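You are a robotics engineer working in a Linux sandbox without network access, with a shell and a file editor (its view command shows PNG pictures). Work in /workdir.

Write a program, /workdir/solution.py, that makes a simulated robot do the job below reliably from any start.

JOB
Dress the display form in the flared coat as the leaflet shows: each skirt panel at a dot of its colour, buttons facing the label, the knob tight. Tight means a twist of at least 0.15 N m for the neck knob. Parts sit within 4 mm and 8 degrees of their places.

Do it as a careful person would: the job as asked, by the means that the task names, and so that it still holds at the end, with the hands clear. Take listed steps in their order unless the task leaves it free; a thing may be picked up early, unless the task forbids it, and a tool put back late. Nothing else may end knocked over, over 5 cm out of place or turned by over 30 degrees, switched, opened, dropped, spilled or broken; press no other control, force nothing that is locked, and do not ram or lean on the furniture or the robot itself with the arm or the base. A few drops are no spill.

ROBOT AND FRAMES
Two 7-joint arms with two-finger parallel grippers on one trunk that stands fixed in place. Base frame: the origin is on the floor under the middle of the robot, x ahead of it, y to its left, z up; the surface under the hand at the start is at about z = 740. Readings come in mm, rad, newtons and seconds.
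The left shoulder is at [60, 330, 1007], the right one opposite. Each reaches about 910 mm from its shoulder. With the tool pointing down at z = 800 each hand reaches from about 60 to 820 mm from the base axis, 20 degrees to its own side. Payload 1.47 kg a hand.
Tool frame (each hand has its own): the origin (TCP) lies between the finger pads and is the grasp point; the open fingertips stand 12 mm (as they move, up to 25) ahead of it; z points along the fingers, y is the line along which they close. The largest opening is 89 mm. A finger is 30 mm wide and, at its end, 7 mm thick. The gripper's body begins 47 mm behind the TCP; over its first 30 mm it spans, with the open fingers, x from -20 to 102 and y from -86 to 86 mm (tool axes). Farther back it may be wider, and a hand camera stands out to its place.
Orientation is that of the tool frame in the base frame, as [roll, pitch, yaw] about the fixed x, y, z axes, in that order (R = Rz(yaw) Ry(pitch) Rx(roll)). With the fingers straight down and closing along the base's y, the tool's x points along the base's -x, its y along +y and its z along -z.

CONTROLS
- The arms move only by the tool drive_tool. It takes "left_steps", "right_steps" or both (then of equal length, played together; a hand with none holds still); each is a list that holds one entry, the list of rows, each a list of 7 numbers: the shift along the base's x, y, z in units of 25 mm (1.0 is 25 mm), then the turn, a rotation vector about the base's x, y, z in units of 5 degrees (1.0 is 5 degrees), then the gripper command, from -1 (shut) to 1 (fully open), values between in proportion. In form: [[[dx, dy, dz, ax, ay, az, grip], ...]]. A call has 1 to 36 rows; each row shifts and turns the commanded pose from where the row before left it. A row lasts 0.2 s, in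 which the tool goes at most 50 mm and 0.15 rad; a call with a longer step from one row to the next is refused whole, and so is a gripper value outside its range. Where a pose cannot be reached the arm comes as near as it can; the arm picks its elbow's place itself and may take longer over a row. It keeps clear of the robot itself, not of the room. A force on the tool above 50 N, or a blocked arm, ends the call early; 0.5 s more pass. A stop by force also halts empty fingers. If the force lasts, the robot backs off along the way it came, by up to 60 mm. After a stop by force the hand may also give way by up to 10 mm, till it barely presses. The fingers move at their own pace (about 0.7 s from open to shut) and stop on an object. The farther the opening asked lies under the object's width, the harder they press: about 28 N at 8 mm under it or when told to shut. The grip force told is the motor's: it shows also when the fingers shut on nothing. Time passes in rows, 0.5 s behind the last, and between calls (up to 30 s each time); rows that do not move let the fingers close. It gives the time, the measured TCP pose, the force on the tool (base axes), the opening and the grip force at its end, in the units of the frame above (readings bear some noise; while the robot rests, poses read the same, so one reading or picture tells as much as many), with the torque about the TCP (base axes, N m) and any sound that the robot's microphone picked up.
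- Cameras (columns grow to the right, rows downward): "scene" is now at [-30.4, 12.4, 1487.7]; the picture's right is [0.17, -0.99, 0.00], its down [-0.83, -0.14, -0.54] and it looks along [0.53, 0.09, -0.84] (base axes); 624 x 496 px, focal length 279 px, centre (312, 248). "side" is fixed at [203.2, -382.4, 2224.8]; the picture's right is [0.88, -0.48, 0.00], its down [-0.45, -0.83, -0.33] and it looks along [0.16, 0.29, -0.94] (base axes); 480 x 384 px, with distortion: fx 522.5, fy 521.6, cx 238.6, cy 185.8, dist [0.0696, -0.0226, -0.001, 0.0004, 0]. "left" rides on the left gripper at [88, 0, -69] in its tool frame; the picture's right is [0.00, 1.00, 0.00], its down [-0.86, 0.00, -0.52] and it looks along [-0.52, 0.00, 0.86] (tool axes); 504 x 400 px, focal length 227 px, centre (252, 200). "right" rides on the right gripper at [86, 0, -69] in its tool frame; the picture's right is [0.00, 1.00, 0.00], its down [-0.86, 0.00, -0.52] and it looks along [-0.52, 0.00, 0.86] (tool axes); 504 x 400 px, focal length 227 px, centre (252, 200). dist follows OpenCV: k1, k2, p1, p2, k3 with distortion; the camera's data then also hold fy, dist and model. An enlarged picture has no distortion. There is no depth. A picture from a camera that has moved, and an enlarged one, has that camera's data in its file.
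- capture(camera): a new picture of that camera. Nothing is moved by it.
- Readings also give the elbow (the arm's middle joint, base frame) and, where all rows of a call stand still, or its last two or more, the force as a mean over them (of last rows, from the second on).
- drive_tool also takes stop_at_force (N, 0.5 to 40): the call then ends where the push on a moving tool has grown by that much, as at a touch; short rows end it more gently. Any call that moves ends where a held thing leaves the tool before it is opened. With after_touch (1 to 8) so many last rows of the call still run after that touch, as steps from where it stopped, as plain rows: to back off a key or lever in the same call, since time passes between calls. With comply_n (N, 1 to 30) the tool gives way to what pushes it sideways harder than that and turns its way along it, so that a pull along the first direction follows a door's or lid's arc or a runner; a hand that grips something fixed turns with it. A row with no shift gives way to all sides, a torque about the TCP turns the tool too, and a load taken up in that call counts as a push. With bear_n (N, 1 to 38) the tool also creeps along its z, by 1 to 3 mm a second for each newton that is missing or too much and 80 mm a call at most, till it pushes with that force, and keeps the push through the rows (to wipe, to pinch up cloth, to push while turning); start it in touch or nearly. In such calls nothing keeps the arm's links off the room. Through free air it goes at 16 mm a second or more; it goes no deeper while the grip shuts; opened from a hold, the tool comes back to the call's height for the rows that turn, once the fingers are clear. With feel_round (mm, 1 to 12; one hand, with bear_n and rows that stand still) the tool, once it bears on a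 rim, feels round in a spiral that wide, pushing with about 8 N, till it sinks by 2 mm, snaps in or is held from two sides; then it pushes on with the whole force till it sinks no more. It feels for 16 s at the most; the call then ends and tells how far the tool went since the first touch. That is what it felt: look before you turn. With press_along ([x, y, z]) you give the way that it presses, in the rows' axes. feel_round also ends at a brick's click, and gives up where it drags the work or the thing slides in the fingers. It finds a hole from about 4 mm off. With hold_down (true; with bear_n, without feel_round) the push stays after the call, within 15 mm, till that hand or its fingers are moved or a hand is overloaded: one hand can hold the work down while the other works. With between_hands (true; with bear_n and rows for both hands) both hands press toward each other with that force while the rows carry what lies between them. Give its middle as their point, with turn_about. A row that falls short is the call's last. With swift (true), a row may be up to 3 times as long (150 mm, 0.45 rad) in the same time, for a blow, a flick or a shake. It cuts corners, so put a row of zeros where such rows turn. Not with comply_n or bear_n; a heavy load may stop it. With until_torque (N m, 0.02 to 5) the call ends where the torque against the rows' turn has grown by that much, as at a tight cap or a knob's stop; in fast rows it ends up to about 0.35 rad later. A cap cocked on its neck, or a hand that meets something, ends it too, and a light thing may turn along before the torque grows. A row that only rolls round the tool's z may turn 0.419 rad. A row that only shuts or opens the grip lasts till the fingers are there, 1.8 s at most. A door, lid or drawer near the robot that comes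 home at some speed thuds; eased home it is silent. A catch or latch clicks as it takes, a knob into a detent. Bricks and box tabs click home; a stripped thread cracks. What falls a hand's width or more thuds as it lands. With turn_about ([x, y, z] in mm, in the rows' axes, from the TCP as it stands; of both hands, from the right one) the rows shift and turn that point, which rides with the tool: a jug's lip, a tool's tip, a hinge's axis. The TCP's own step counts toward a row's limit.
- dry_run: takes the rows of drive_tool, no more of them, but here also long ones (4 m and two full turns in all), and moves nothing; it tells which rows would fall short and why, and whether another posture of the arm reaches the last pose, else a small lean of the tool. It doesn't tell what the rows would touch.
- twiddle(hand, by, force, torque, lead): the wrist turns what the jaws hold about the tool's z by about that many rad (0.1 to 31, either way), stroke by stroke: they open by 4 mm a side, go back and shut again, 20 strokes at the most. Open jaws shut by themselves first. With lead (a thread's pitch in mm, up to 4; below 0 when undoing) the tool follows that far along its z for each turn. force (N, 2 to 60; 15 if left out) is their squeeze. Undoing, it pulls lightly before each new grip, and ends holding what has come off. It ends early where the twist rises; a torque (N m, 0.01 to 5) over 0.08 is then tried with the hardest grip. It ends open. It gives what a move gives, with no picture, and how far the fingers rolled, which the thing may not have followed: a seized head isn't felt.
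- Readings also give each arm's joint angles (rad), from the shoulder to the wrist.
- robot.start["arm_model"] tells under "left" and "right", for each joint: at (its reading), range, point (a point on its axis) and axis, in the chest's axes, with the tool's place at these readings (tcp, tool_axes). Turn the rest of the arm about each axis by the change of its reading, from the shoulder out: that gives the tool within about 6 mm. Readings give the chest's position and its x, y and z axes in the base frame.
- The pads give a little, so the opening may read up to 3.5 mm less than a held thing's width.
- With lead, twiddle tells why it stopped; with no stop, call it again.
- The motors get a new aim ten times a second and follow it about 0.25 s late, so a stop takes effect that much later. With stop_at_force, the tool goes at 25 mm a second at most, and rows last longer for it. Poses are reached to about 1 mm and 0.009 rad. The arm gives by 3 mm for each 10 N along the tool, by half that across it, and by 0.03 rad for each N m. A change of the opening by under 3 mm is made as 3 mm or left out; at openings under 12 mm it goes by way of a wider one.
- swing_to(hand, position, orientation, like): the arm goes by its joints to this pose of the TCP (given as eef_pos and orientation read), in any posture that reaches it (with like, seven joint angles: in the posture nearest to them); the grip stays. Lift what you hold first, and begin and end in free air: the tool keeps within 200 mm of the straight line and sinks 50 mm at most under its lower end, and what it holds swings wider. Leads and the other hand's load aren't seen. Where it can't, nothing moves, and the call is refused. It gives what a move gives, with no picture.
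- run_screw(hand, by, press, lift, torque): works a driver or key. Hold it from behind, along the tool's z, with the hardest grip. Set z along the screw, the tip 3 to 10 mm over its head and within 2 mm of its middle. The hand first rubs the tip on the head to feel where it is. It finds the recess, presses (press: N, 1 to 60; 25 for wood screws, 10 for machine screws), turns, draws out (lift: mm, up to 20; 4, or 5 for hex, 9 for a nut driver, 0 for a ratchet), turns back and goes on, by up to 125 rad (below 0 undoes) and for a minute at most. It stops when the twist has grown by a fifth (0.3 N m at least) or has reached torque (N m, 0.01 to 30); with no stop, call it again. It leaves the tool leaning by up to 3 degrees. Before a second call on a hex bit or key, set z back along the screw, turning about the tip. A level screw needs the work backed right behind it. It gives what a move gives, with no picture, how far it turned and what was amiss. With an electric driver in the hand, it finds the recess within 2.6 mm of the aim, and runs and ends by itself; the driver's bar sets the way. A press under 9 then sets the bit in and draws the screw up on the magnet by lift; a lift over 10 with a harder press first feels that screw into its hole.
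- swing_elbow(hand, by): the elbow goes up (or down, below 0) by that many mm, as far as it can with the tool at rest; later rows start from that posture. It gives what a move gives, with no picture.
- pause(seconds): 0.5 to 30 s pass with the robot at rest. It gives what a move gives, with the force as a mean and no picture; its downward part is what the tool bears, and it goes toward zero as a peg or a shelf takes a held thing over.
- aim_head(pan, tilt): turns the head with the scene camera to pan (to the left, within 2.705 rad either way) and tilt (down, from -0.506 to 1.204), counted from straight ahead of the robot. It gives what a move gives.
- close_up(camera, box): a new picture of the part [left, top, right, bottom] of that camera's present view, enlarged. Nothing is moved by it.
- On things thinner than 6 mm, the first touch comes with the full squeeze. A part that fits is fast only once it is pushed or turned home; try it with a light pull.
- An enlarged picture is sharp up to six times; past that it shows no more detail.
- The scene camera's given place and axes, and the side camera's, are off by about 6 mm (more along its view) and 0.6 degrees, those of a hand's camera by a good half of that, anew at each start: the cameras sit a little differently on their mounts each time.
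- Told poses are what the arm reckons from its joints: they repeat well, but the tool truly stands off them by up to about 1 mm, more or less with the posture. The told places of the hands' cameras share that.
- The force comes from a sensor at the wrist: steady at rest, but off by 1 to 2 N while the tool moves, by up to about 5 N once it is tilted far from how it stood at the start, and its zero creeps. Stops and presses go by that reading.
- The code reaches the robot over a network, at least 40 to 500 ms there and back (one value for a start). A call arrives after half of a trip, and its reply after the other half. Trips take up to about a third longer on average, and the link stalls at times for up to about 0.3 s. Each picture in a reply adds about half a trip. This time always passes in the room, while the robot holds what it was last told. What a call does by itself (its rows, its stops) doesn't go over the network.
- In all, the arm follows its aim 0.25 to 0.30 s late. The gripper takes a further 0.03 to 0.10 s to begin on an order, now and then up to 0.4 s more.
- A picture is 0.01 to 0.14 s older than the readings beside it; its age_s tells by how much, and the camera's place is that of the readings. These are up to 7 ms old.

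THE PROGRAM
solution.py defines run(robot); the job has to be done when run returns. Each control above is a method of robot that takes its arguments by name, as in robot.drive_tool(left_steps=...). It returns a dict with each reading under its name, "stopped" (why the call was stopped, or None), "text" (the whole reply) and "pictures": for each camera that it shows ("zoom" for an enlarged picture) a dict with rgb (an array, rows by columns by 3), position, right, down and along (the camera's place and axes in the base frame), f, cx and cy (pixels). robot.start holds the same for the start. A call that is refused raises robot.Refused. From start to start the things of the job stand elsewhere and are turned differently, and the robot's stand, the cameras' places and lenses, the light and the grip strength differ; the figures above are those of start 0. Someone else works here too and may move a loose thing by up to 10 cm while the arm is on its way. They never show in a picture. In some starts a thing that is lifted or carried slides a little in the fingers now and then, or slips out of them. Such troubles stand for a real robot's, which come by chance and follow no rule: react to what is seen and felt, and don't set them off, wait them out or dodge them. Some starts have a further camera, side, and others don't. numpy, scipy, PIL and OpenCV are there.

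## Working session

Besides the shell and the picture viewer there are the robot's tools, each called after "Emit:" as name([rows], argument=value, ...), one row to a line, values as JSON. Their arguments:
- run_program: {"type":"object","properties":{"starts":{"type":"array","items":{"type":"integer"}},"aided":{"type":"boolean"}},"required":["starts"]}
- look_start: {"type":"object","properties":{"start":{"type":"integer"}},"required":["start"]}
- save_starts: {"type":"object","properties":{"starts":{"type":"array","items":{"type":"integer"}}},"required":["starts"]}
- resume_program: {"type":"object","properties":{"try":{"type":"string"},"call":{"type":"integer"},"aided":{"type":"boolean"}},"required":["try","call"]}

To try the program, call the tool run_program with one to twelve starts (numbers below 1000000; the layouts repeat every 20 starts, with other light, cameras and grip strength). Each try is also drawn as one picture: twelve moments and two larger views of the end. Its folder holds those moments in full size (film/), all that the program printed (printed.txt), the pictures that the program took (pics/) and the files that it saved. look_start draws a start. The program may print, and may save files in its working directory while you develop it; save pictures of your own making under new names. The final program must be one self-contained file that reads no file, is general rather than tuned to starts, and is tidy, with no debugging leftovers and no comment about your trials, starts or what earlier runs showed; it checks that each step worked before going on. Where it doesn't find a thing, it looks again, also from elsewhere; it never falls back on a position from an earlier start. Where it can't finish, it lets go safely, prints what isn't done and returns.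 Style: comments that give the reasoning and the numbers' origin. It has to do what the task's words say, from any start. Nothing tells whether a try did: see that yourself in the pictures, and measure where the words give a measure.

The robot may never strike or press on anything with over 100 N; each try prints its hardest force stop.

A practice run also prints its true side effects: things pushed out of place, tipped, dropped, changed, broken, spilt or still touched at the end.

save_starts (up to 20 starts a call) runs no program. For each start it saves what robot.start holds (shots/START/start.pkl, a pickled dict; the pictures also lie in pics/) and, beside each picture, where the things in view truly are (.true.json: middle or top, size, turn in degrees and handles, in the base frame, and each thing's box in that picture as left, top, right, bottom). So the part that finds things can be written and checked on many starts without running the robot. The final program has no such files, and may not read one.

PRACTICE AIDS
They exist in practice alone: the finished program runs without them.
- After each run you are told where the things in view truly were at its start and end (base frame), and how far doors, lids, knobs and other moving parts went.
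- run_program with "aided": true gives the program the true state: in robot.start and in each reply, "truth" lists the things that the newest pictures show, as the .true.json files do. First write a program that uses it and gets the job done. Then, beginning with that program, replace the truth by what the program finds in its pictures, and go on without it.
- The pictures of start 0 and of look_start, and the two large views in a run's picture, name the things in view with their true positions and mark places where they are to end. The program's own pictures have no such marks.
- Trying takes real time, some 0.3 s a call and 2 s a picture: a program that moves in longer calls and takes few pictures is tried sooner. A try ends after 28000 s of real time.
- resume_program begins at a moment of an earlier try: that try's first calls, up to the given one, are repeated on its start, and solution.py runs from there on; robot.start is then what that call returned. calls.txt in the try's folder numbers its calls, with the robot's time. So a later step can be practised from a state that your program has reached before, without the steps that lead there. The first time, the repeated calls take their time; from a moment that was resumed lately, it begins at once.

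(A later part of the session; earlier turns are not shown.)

View /tmp/b.png

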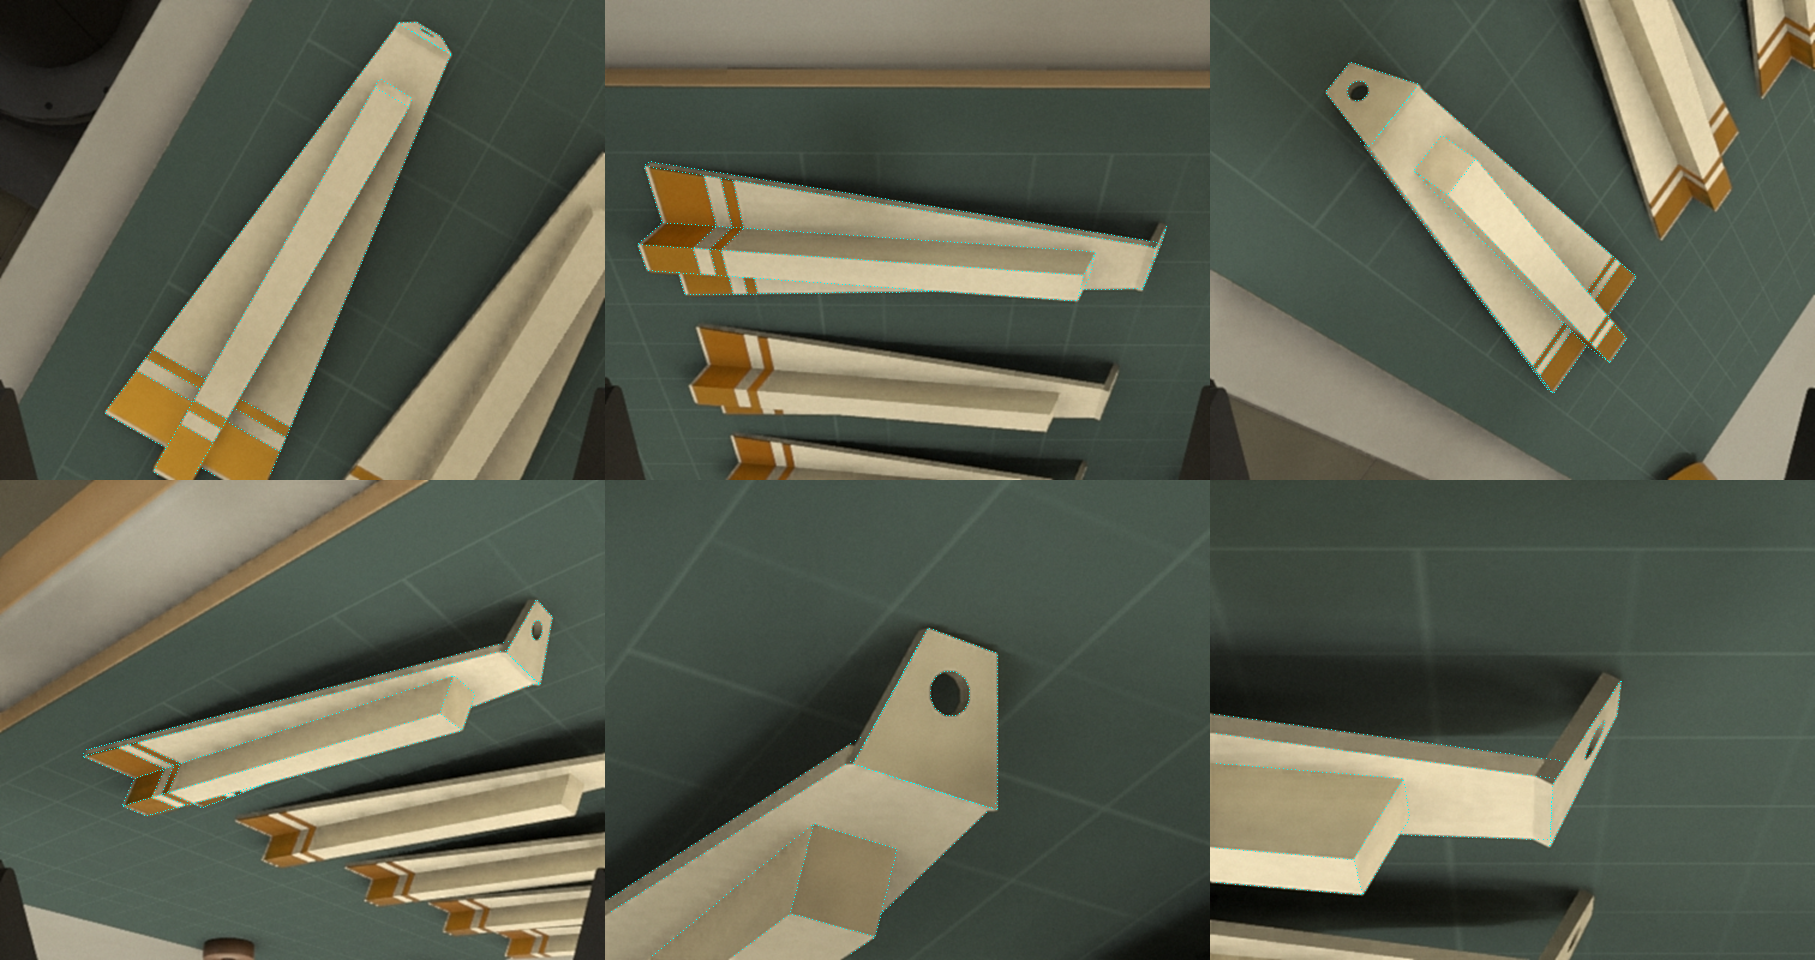

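View /tmp/c.png

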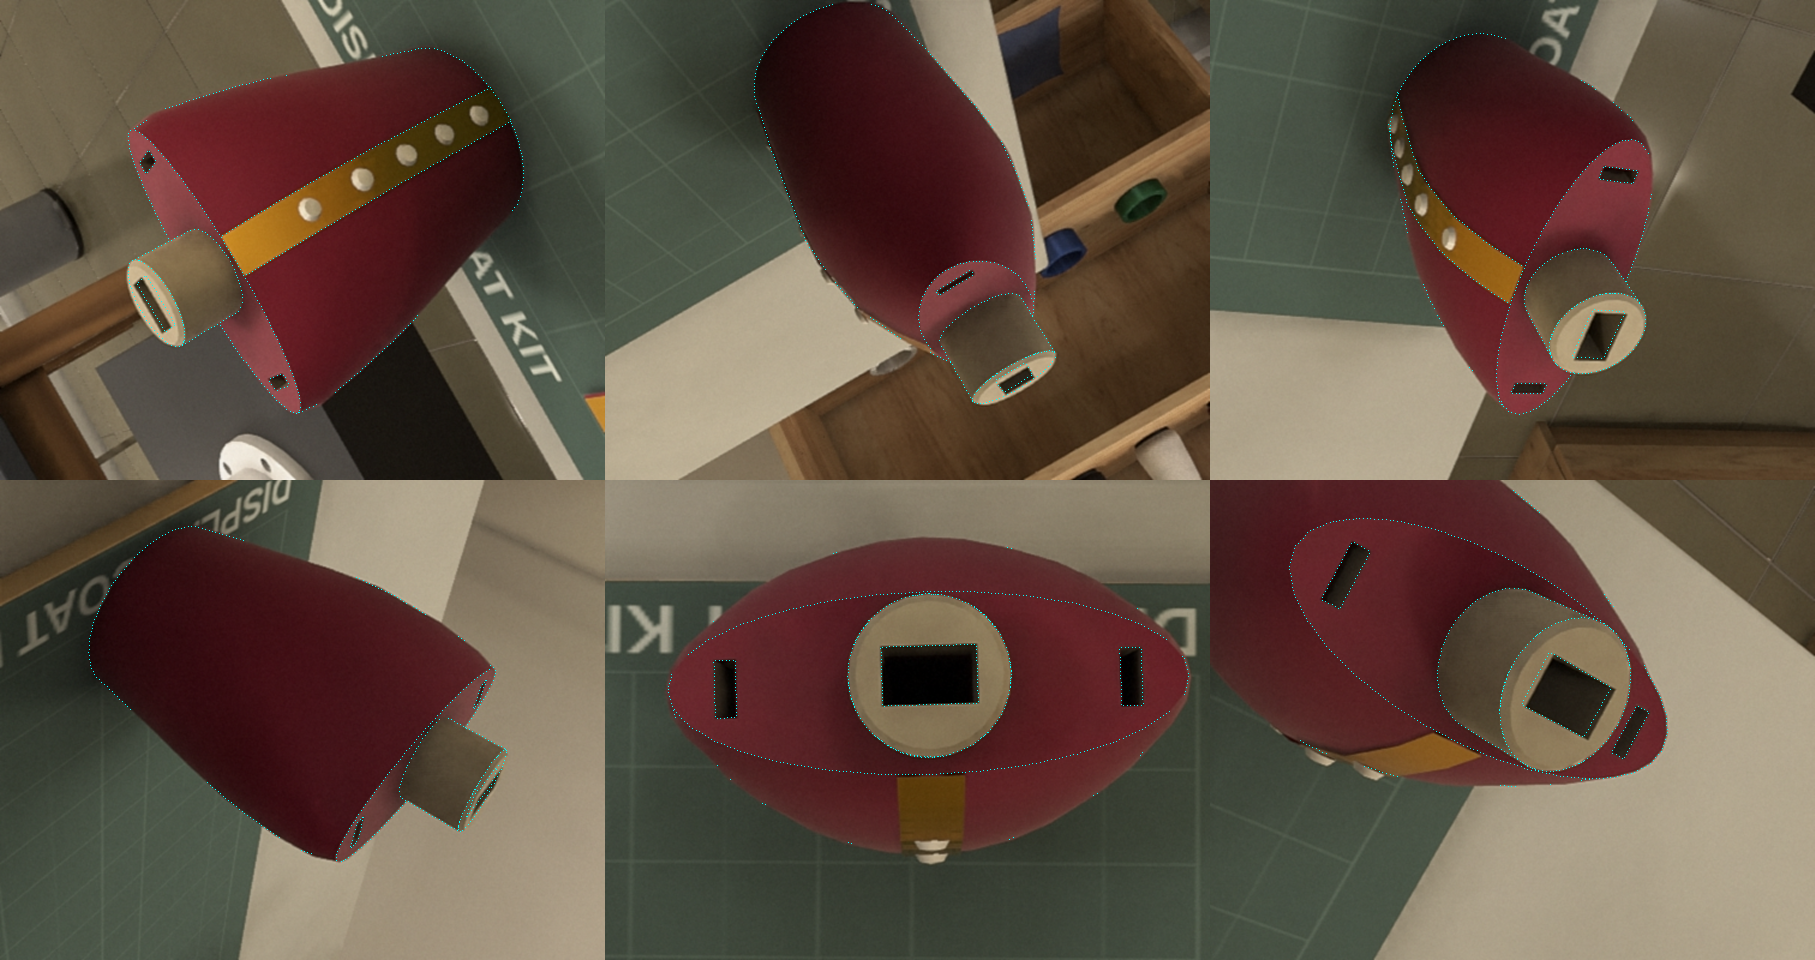

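View /tmp/a.png

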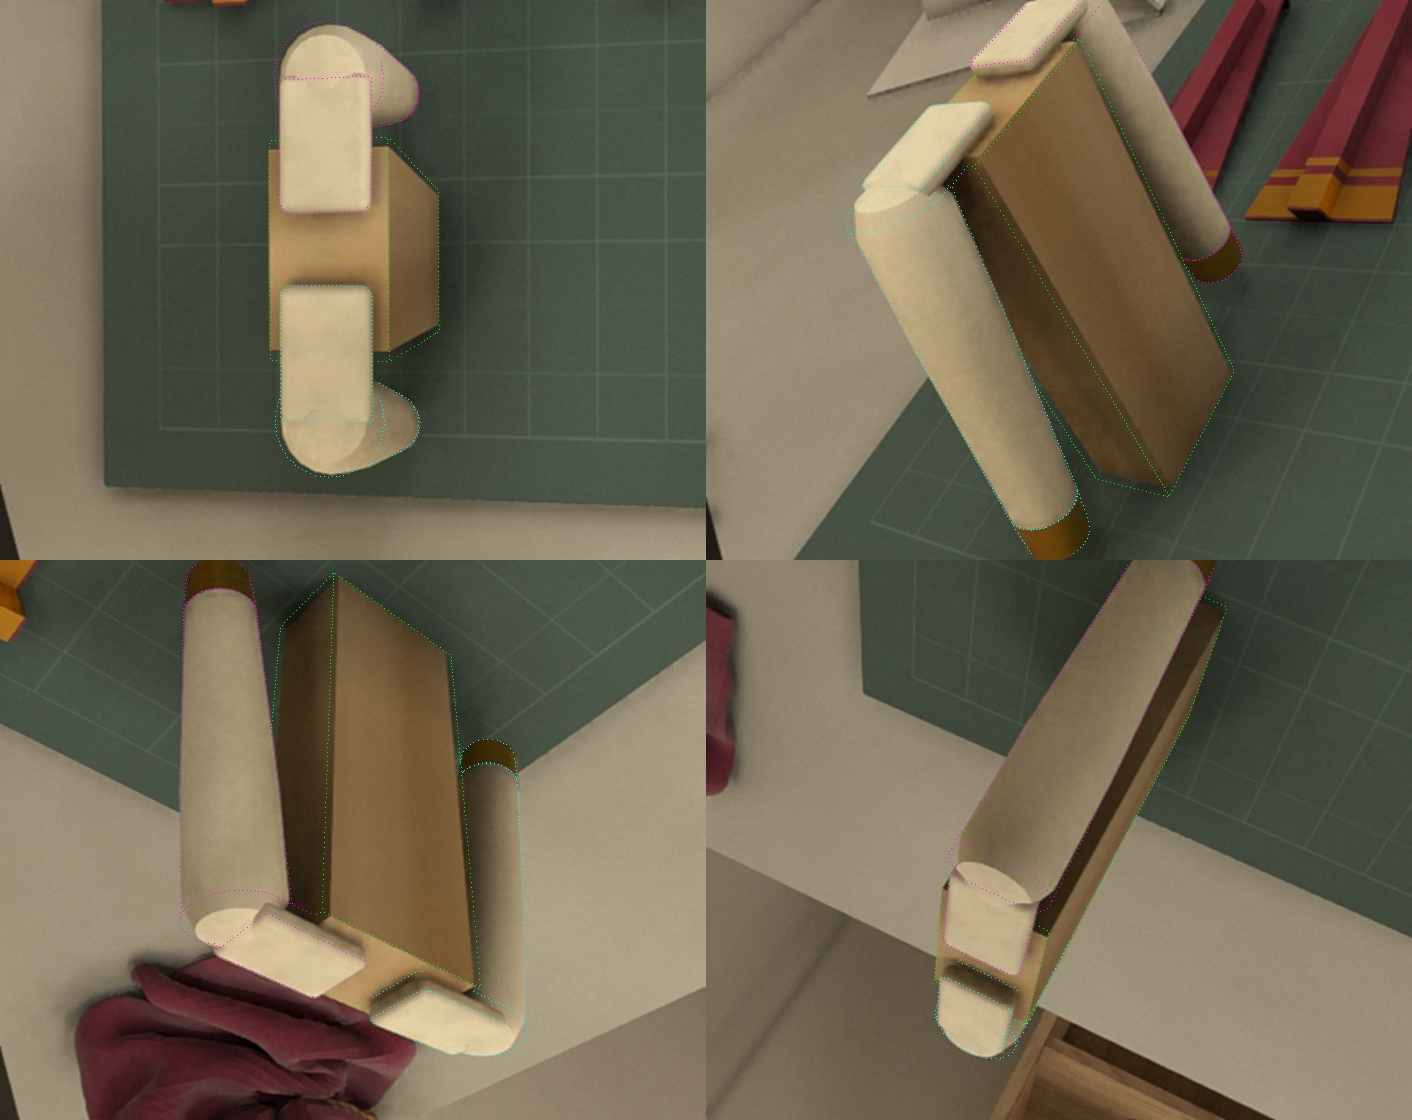

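```bash
cd /workdir; ls; ls src dev runs; wc -l src/* dev/*; cat src/a_geometry.py src/b_vision.py
```

```text
dev
pics
runs
shots
solution.py
src
start0
dev:
__pycache__
armov.py
ba0.pkl
ba0.py
base.py
explore.py
fitform.py
fitparts.py
k0.py
kin.py
mk.sh
mont.py
t1.py
tools.py

runs:
002_start0
003_start0
004_start0
005_start0
006_start0

src:
a_geometry.py
b_vision.py
d_arm.py
     84 src/a_geometry.py
    256 src/b_vision.py
    336 src/d_arm.py
      0 dev/__pycache__
     24 dev/armov.py
      2 dev/ba0.pkl
     44 dev/ba0.py
     76 dev/base.py
     28 dev/explore.py
     33 dev/fitform.py
     68 dev/fitparts.py
     21 dev/k0.py
     44 dev/kin.py
      6 dev/mk.sh
     12 dev/mont.py
     26 dev/t1.py
     73 dev/tools.py
   1133 total
import numpy as np
import cv2
from scipy.spatial.transform import Rotation

# Lengths are in mm, angles in rad, and poses are 4 x 4 matrices in the base frame.
X, Y, Z = np.eye(3)
DEG = np.pi / 180
HANDS = ("left", "right")


class Failed(Exception):
    """A step did not work and cannot be made good where it stands."""


def unit(v):
    v = np.asarray(v, float)
    return v / (np.linalg.norm(v, axis=-1, keepdims=True) + 1e-12)


def pose(p=(0, 0, 0), R=None):
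    T = np.eye(4)
    T[:3, 3] = p
    if R is not None:
        T[:3, :3] = R
    return T


def spin(rotvec):
    return Rotation.from_rotvec(rotvec).as_matrix()


def shift(x=0.0, y=0.0, z=0.0):
    return pose((x, y, z))


def turn(axis, angle):
    return pose(R=spin(np.asarray(axis) * angle))


def axes(z, x):
    """The rotation with this z axis whose x axis lies as near to x as it can."""
    z = unit(z)
    x = unit(np.asarray(x, float) - z * np.dot(x, z))
    return np.column_stack([x, np.cross(z, x), z])


def inv(T):
    return pose(-T[:3, :3].T @ T[:3, 3], T[:3, :3].T)


def apply(T, points):
    return np.asarray(points, float) @ T[:3, :3].T + T[:3, 3]


def rotvec(R):
    return Rotation.from_matrix(R[:3, :3]).as_rotvec()


def twist(T):
    return np.r_[T[:3, 3], rotvec(T)]


def gap(A, B):
    """Distance and angle between two poses."""
    d = twist(inv(A) @ B)
    return np.linalg.norm(d[:3]), np.linalg.norm(d[3:])


def between(A, B, t):
    return pose(A[:3, 3] + t * (B[:3, 3] - A[:3, 3]),
                spin(t * rotvec(B[:3, :3] @ A[:3, :3].T)) @ A[:3, :3])


def heading(azimuth, elevation=0.0):
    return np.array([np.cos(azimuth) * np.cos(elevation), np.sin(azimuth) * np.cos(elevation),
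                     np.sin(elevation)])


def yaw_of(T):
    return np.arctan2(T[1, 0], T[0, 0])


def wrap(angle):
    return (angle + np.pi) % (2 * np.pi) - np.pi
# ---------------------------------------------------------------------------------------------
# Measuring: the edges of a known shape are laid over the edges in the pictures
# ---------------------------------------------------------------------------------------------

def ring(rx, z, ry=None, n=32, at=(0, 0), phase=0.0):
    a = phase + 2 * np.pi * np.arange(n) / n
    return np.column_stack([at[0] + rx * np.cos(a), at[1] + (ry or rx) * np.sin(a), np.full(n, z)])


def rectangle(x0, x1, y0, y1, z):
    return np.array([[x0, y0, z], [x1, y0, z], [x1, y1, z], [x0, y1, z]], float)


class Shape:
    """Convex solids, which hide what lies behind them, and the edges that a camera can see."""

    def __init__(self):
        self.solids = []
        self.edges = np.zeros((0, 13))     # two ends, the normals of both sides, sharp or not

    def _add_edges(self, a, b, n1, n2, sharp):
        self.edges = np.vstack([self.edges, np.column_stack([a, b, n1, n2, sharp])])

    def loft(self, *rings, seen=True, hide=(), T=None):
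        """A convex solid skinned over rings of points; the rings named in hide show no edge."""
        P = np.array(rings if T is None else [apply(T, r) for r in rings], float)
        Q, middle = np.roll(P, -1, 1), P.mean((0, 1))
        side = unit(np.cross(Q[1:] - P[:-1], P[1:] - Q[:-1]))
        side *= np.sign(np.sum(side * (P[:-1] + Q[1:] - 2 * middle), -1, keepdims=True))
        caps = [unit(np.cross(P[k], Q[k]).sum(0)) for k in (0, -1)]
        caps = [c * np.sign(c @ (P[k, 0] - middle)) for c, k in zip(caps, (0, -1))]
        normals = np.vstack([side.reshape(-1, 3), caps])
        points = P.reshape(-1, 3)
        self.solids.append((normals, (points @ normals.T).max(0), middle,
                            np.linalg.norm(points - middle, axis=1).max()))
        if seen:
            n = P.shape[1]
            bands = [np.tile(caps[0], (n, 1)), *side, np.tile(caps[1], (n, 1))]
            parts = [(P[k], Q[k], bands[k], bands[k + 1]) for k in range(len(P)) if k not in hide]
            parts += [(P[k], P[k + 1], side[k], np.roll(side[k], 1, 0)) for k in range(len(P) - 1)]
            for a, b, n1, n2 in parts:
                self._add_edges(a, b, n1, n2, np.sum(n1 * n2, 1) < np.cos(28 * DEG))
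        return self

    def box(self, x0, x1, y0, y1, z0, z1, **how):
        return self.loft(rectangle(x0, x1, y0, y1, z0), rectangle(x0, x1, y0, y1, z1), **how)

    def line(self, points, normal, closed=True):
        """A painted border or the rim of a hole, on a face with this normal."""
        a, b = np.asarray(points, float), np.roll(points, -1, 0)
        if not closed:
            a, b = a[:-1], b[:-1]
        n = np.tile(unit(normal), (len(a), 1))
        self._add_edges(a, b, n, n, np.ones(len(a)))
        return self

    def hides(self, points, eye, grow=-0.08):
        """Which points are hidden from the eye. Solids shrink a little so as not to hide their own edges."""
        hidden = np.zeros(len(points), bool)
        ray = eye - points
        length2 = np.sum(ray * ray, 1)
        for normals, offsets, middle, radius in self.solids:
            t = np.clip(np.sum((middle - points) * ray, 1) / length2, 0, 1)
            off = np.linalg.norm(points + t[:, None] * ray - middle, axis=1)
            near = np.flatnonzero(~hidden & (off < radius + 2 * abs(grow)))
            if len(near):
                room, rate = offsets + grow - points[near] @ normals.T, ray[near] @ normals.T
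                t = room / np.where(np.abs(rate) < 1e-9, 1e-9, rate)
                enter = np.where(rate < -1e-9, t, 0).max(1, initial=0)
                leave = np.where(rate >= -1e-9, t, 1).min(1, initial=1)
                hidden[near] = enter < leave
        return hidden


class Link:
    """One pose in a chain of poses. With a sigma (mm and rad, in its own axes) a fit may move it."""

    def __init__(self, T, sigma=None):
        self.prior, self.T = T.copy(), T.copy()
        self.sigma = None if sigma is None else np.repeat(sigma, 6 // len(sigma)).astype(float)
        self.spread = self.sigma


def chained(links):
    T = np.eye(4)
    for link in links:
        T = T @ link.T
    return T


class Body:
    def __init__(self, shape, *links):
        self.shape = shape
        self.links = [k if isinstance(k, Link) else Link(k) for k in links]

    @property
    def T(self):
        return chained(self.links)


class View:
    """A picture, the chain of poses that leads to its camera, and the bodies that may block its sight."""

    def __init__(self, picture, links, blockers=()):
        self.rgb = picture["rgb"]
        self.f = picture["f"]
        self.centre = np.array([picture["cx"], picture["cy"]]) - 0.5    # pixel centres at whole numbers
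        self.size = np.array(self.rgb.shape[1::-1])
        self.links, self.blockers = list(links), list(blockers)
        # The square root evens out the grain between dark and light, and lifts edges in shadow.
        smooth = cv2.GaussianBlur(16 * np.sqrt(self.rgb.astype(np.float32) + 8), (0, 0), 0.9)
        self.gx = cv2.Scharr(smooth, -1, 1, 0) / 32
        self.gy = cv2.Scharr(smooth, -1, 0, 1) / 32
        self.grain = max(0.25, float(np.median(np.linalg.norm(self.gx, axis=2))))

    @property
    def T(self):
        return chained(self.links)

    def project(self, points):
        c = apply(inv(self.T), points)
        return self.f * c[..., :2] / np.maximum(c[..., 2:], 1) + self.centre

    def rays(self, pixels):
        d = (np.asarray(pixels, float) - self.centre) / self.f
        return np.concatenate([d, np.ones_like(d[..., :1])], -1) @ self.T[:3, :3].T

    def on_level(self, pixels, z):
        d, eye = self.rays(pixels), self.T[:3, 3]
        return eye + d * (z - eye[2]) / d[..., 2:]

    def inside(self, pixels, border=3):
        return np.all((pixels > border) & (pixels < self.size - 1 - border), -1)

    def blocked(self, points, but=None):
        hidden = np.zeros(len(points), bool)
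        for other in self.blockers:
            if other is not but and other.shape.solids:
                back = inv(other.T)
                hidden |= other.shape.hides(apply(back, points), apply(back, self.T[:3, 3]))
        return hidden

    def outline(self, body, step=6.0):
        """Points every few pixels along the body's visible edges: the edge's number, how far along
        it, the point in the body's axes, its pixel, and the edge's normal in the picture."""
        T, e = body.T, body.shape.edges
        eye = apply(inv(T), self.T[:3, 3])
        sight = unit(eye - (e[:, :3] + e[:, 3:6]) / 2)
        f1, f2 = np.sum(sight * e[:, 6:9], 1), np.sum(sight * e[:, 9:12], 1)
        ids = np.flatnonzero(((f1 > 0) != (f2 > 0)) | ((e[:, 12] > 0) & (np.minimum(f1, f2) > 0.1)))
        span = self.project(apply(T, e[ids, 3:6])) - self.project(apply(T, e[ids, :3]))
        count = np.minimum(np.linalg.norm(span, axis=1) / step + ids * 0.618 % 1, 300).astype(int)
        along = np.concatenate([np.zeros(0)] + [(np.arange(n) + 0.5) / n for n in count if n])
        ids, span = np.repeat(ids, count), np.repeat(span, count, 0)
        points = e[ids, :3] + along[:, None] * (e[ids, 3:6] - e[ids, :3])
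        world = apply(T, points)
        pixels = self.project(world)
        keep = self.inside(pixels) & (apply(inv(self.T), world)[:, 2] > 20)
        keep[keep] = ~body.shape.hides(points[keep], eye)
        keep[keep] = ~self.blocked(world[keep], body)
        return ids[keep], along[keep], points[keep], pixels[keep], unit(span[keep]) @ [[0, 1], [-1, 0]]

    def contrast(self, pixels, normals):
        """How strongly the colour changes across each edge point, as a mean along the edge."""
        shape, total = pixels.shape[:-1], 0
        normals = np.broadcast_to(normals, pixels.shape).reshape(shape[0], -1, 2).astype(np.float32)
        pixels = pixels.reshape(shape[0], -1, 2)
        for t in (-1.5, 0, 1.5):
            at = (pixels + t * normals[..., ::-1] * [1, -1]).astype(np.float32)
            total = total + (cv2.remap(self.gx, at, None, cv2.INTER_CUBIC) * normals[..., :1]
                             + cv2.remap(self.gy, at, None, cv2.INTER_CUBIC) * normals[..., 1:])
        return np.linalg.norm(total / 3, axis=-1).reshape(shape)

    def clarity(self, contrast):
        """0 where there is only grain, near 1 at a plain edge."""
        return np.clip(1 - 1.5 * self.grain / (contrast + 1e-6), 0, 1) ** 2

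    def edges_near(self, pixels, normals, reach):
        """The nearest clear edge on each normal: its pixel and its weight."""
        offsets = np.arange(-reach - 1, reach + 1.01, 0.5)
        c = self.contrast(pixels[:, None] + offsets[:, None] * normals[:, None], normals[:, None])
        peak = (c[:, 1:-1] >= c[:, :-2]) & (c[:, 1:-1] > c[:, 2:])
        merit = peak * self.clarity(c[:, 1:-1]) * c[:, 1:-1] ** 0.4 * np.exp(-(offsets[1:-1] / reach) ** 2)
        k, i = merit.argmax(1) + 1, np.arange(len(c))
        before, top, after = c[i, k - 1], c[i, k], c[i, k + 1]
        at = offsets[k] + 0.25 * np.clip((after - before) / (2 * top - before - after + 1e-9), -1, 1)
        return pixels + at[:, None] * normals, self.clarity(top) * peak[i, k - 1]


def fit(pairs, reaches=(6, 4, 3, 2, 2), step=6.0):
    """Moves the free links till the bodies' edges lie on those of the pictures (Gauss-Newton with
    Tukey weights). pairs holds (view, body); each round searches so many pixels to either side.
    Gives for each pair the share of its edge points that found an edge, and their number."""
    free = list({id(k): k for view, body in pairs for k in view.links + body.links
                 if k.sigma is not None}.values())
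    column = {id(k): 6 * i for i, k in enumerate(free)}
    firmness = np.concatenate([k.sigma for k in free]) ** -2.0
    for reach in reaches:
        matches = []
        for view, body in pairs:
            _, _, points, pixels, normals = view.outline(body, step)
            matches.append((points, normals, *view.edges_near(pixels, normals, reach)) if len(points) else None)
        for cut in (1.6 * reach, 1.2 * reach, 0.9 * reach, 0.8 * reach):
            H = np.diag(firmness)
            g = -firmness * np.concatenate([twist(inv(k.prior) @ k.T) for k in free])
            report = []
            for (view, body), match in zip(pairs, matches):
                if match is None:
                    report.append((0.0, 0))
                    continue
                points, normals, found, weight = match
                world, camera = apply(body.T, points), view.T
                c = apply(inv(camera), world)
                miss = np.sum((found - view.project(world)) * normals, 1)
                slope = np.column_stack([normals, -np.sum(normals * c[:, :2], 1) / c[:, 2]])
                slope = (slope * view.f / c[:, 2:]) @ camera[:3, :3].T
                J = np.zeros((len(points), len(g)))
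                for sign, links in ((1, body.links), (-1, view.links)):
                    F = np.eye(4)
                    for k in links:
                        F = F @ k.T
                        if k.sigma is not None:
                            s = sign * slope @ F[:3, :3]
                            J[:, column[id(k)]:column[id(k)] + 6] += np.hstack(
                                [s, np.cross(apply(inv(F), world), s)])
                # An edge point is good to about 0.7 px, and the shapes to about 0.2 mm.
                variance = 0.7 ** 2 + (0.2 * view.f / c[:, 2]) ** 2
                w = weight * np.clip(1 - (miss / cut) ** 2, 0, 1) ** 2 / variance
                H += J.T @ (J * w[:, None])
                g += J.T @ (w * miss)
                report.append((float(np.mean((np.abs(miss) < 1.3) & (weight > 0.3))), len(points)))
            for k, d in zip(free, np.linalg.solve(H, g).reshape(-1, 6)):
                k.T = k.T @ pose(d[:3], spin(d[3:]))
    for k, spread in zip(free, np.sqrt(np.diag(np.linalg.inv(H))).reshape(-1, 6)):
        k.spread = spread
    return report


def slide(view, body, link, reach, step=5.0):
    """Finds the shift in the picture, up to reach px, at which the body's edges agree best with it,
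    and moves link by that much. This brings a rough guess into the range of fit."""
    _, _, points, pixels, normals = view.outline(body, step)
    if len(points) < 10:
        return
    pick = np.linspace(0, len(points) - 1, min(len(points), 260)).astype(int)
    pixels, normals, best = pixels[pick], normals[pick], np.zeros(2)
    for half, pitch in ((reach, max(1.5, reach / 20)), (2.0, 0.5)):
        line = np.arange(-half, half + 0.01, pitch)
        grid = best + np.stack(np.meshgrid(line, line), -1).reshape(-1, 2)
        c = view.contrast(pixels[:, None] + grid, normals[:, None])
        best = grid[np.argmax((view.clarity(c) * np.minimum(c, 12) ** 0.5).mean(0))]
    depth = apply(inv(view.T), apply(body.T, points))[:, 2]
    move = view.T[:3, :3] @ np.r_[best / view.f / np.mean(1 / depth), 0]
    links, sign = (body.links, 1) if link in body.links else (view.links, -1)
    frame = chained(links[:links.index(link) + 1])
    link.T = link.T @ pose(sign * frame[:3, :3].T @ move)wc: dev/__pycache__: Is a directory
```

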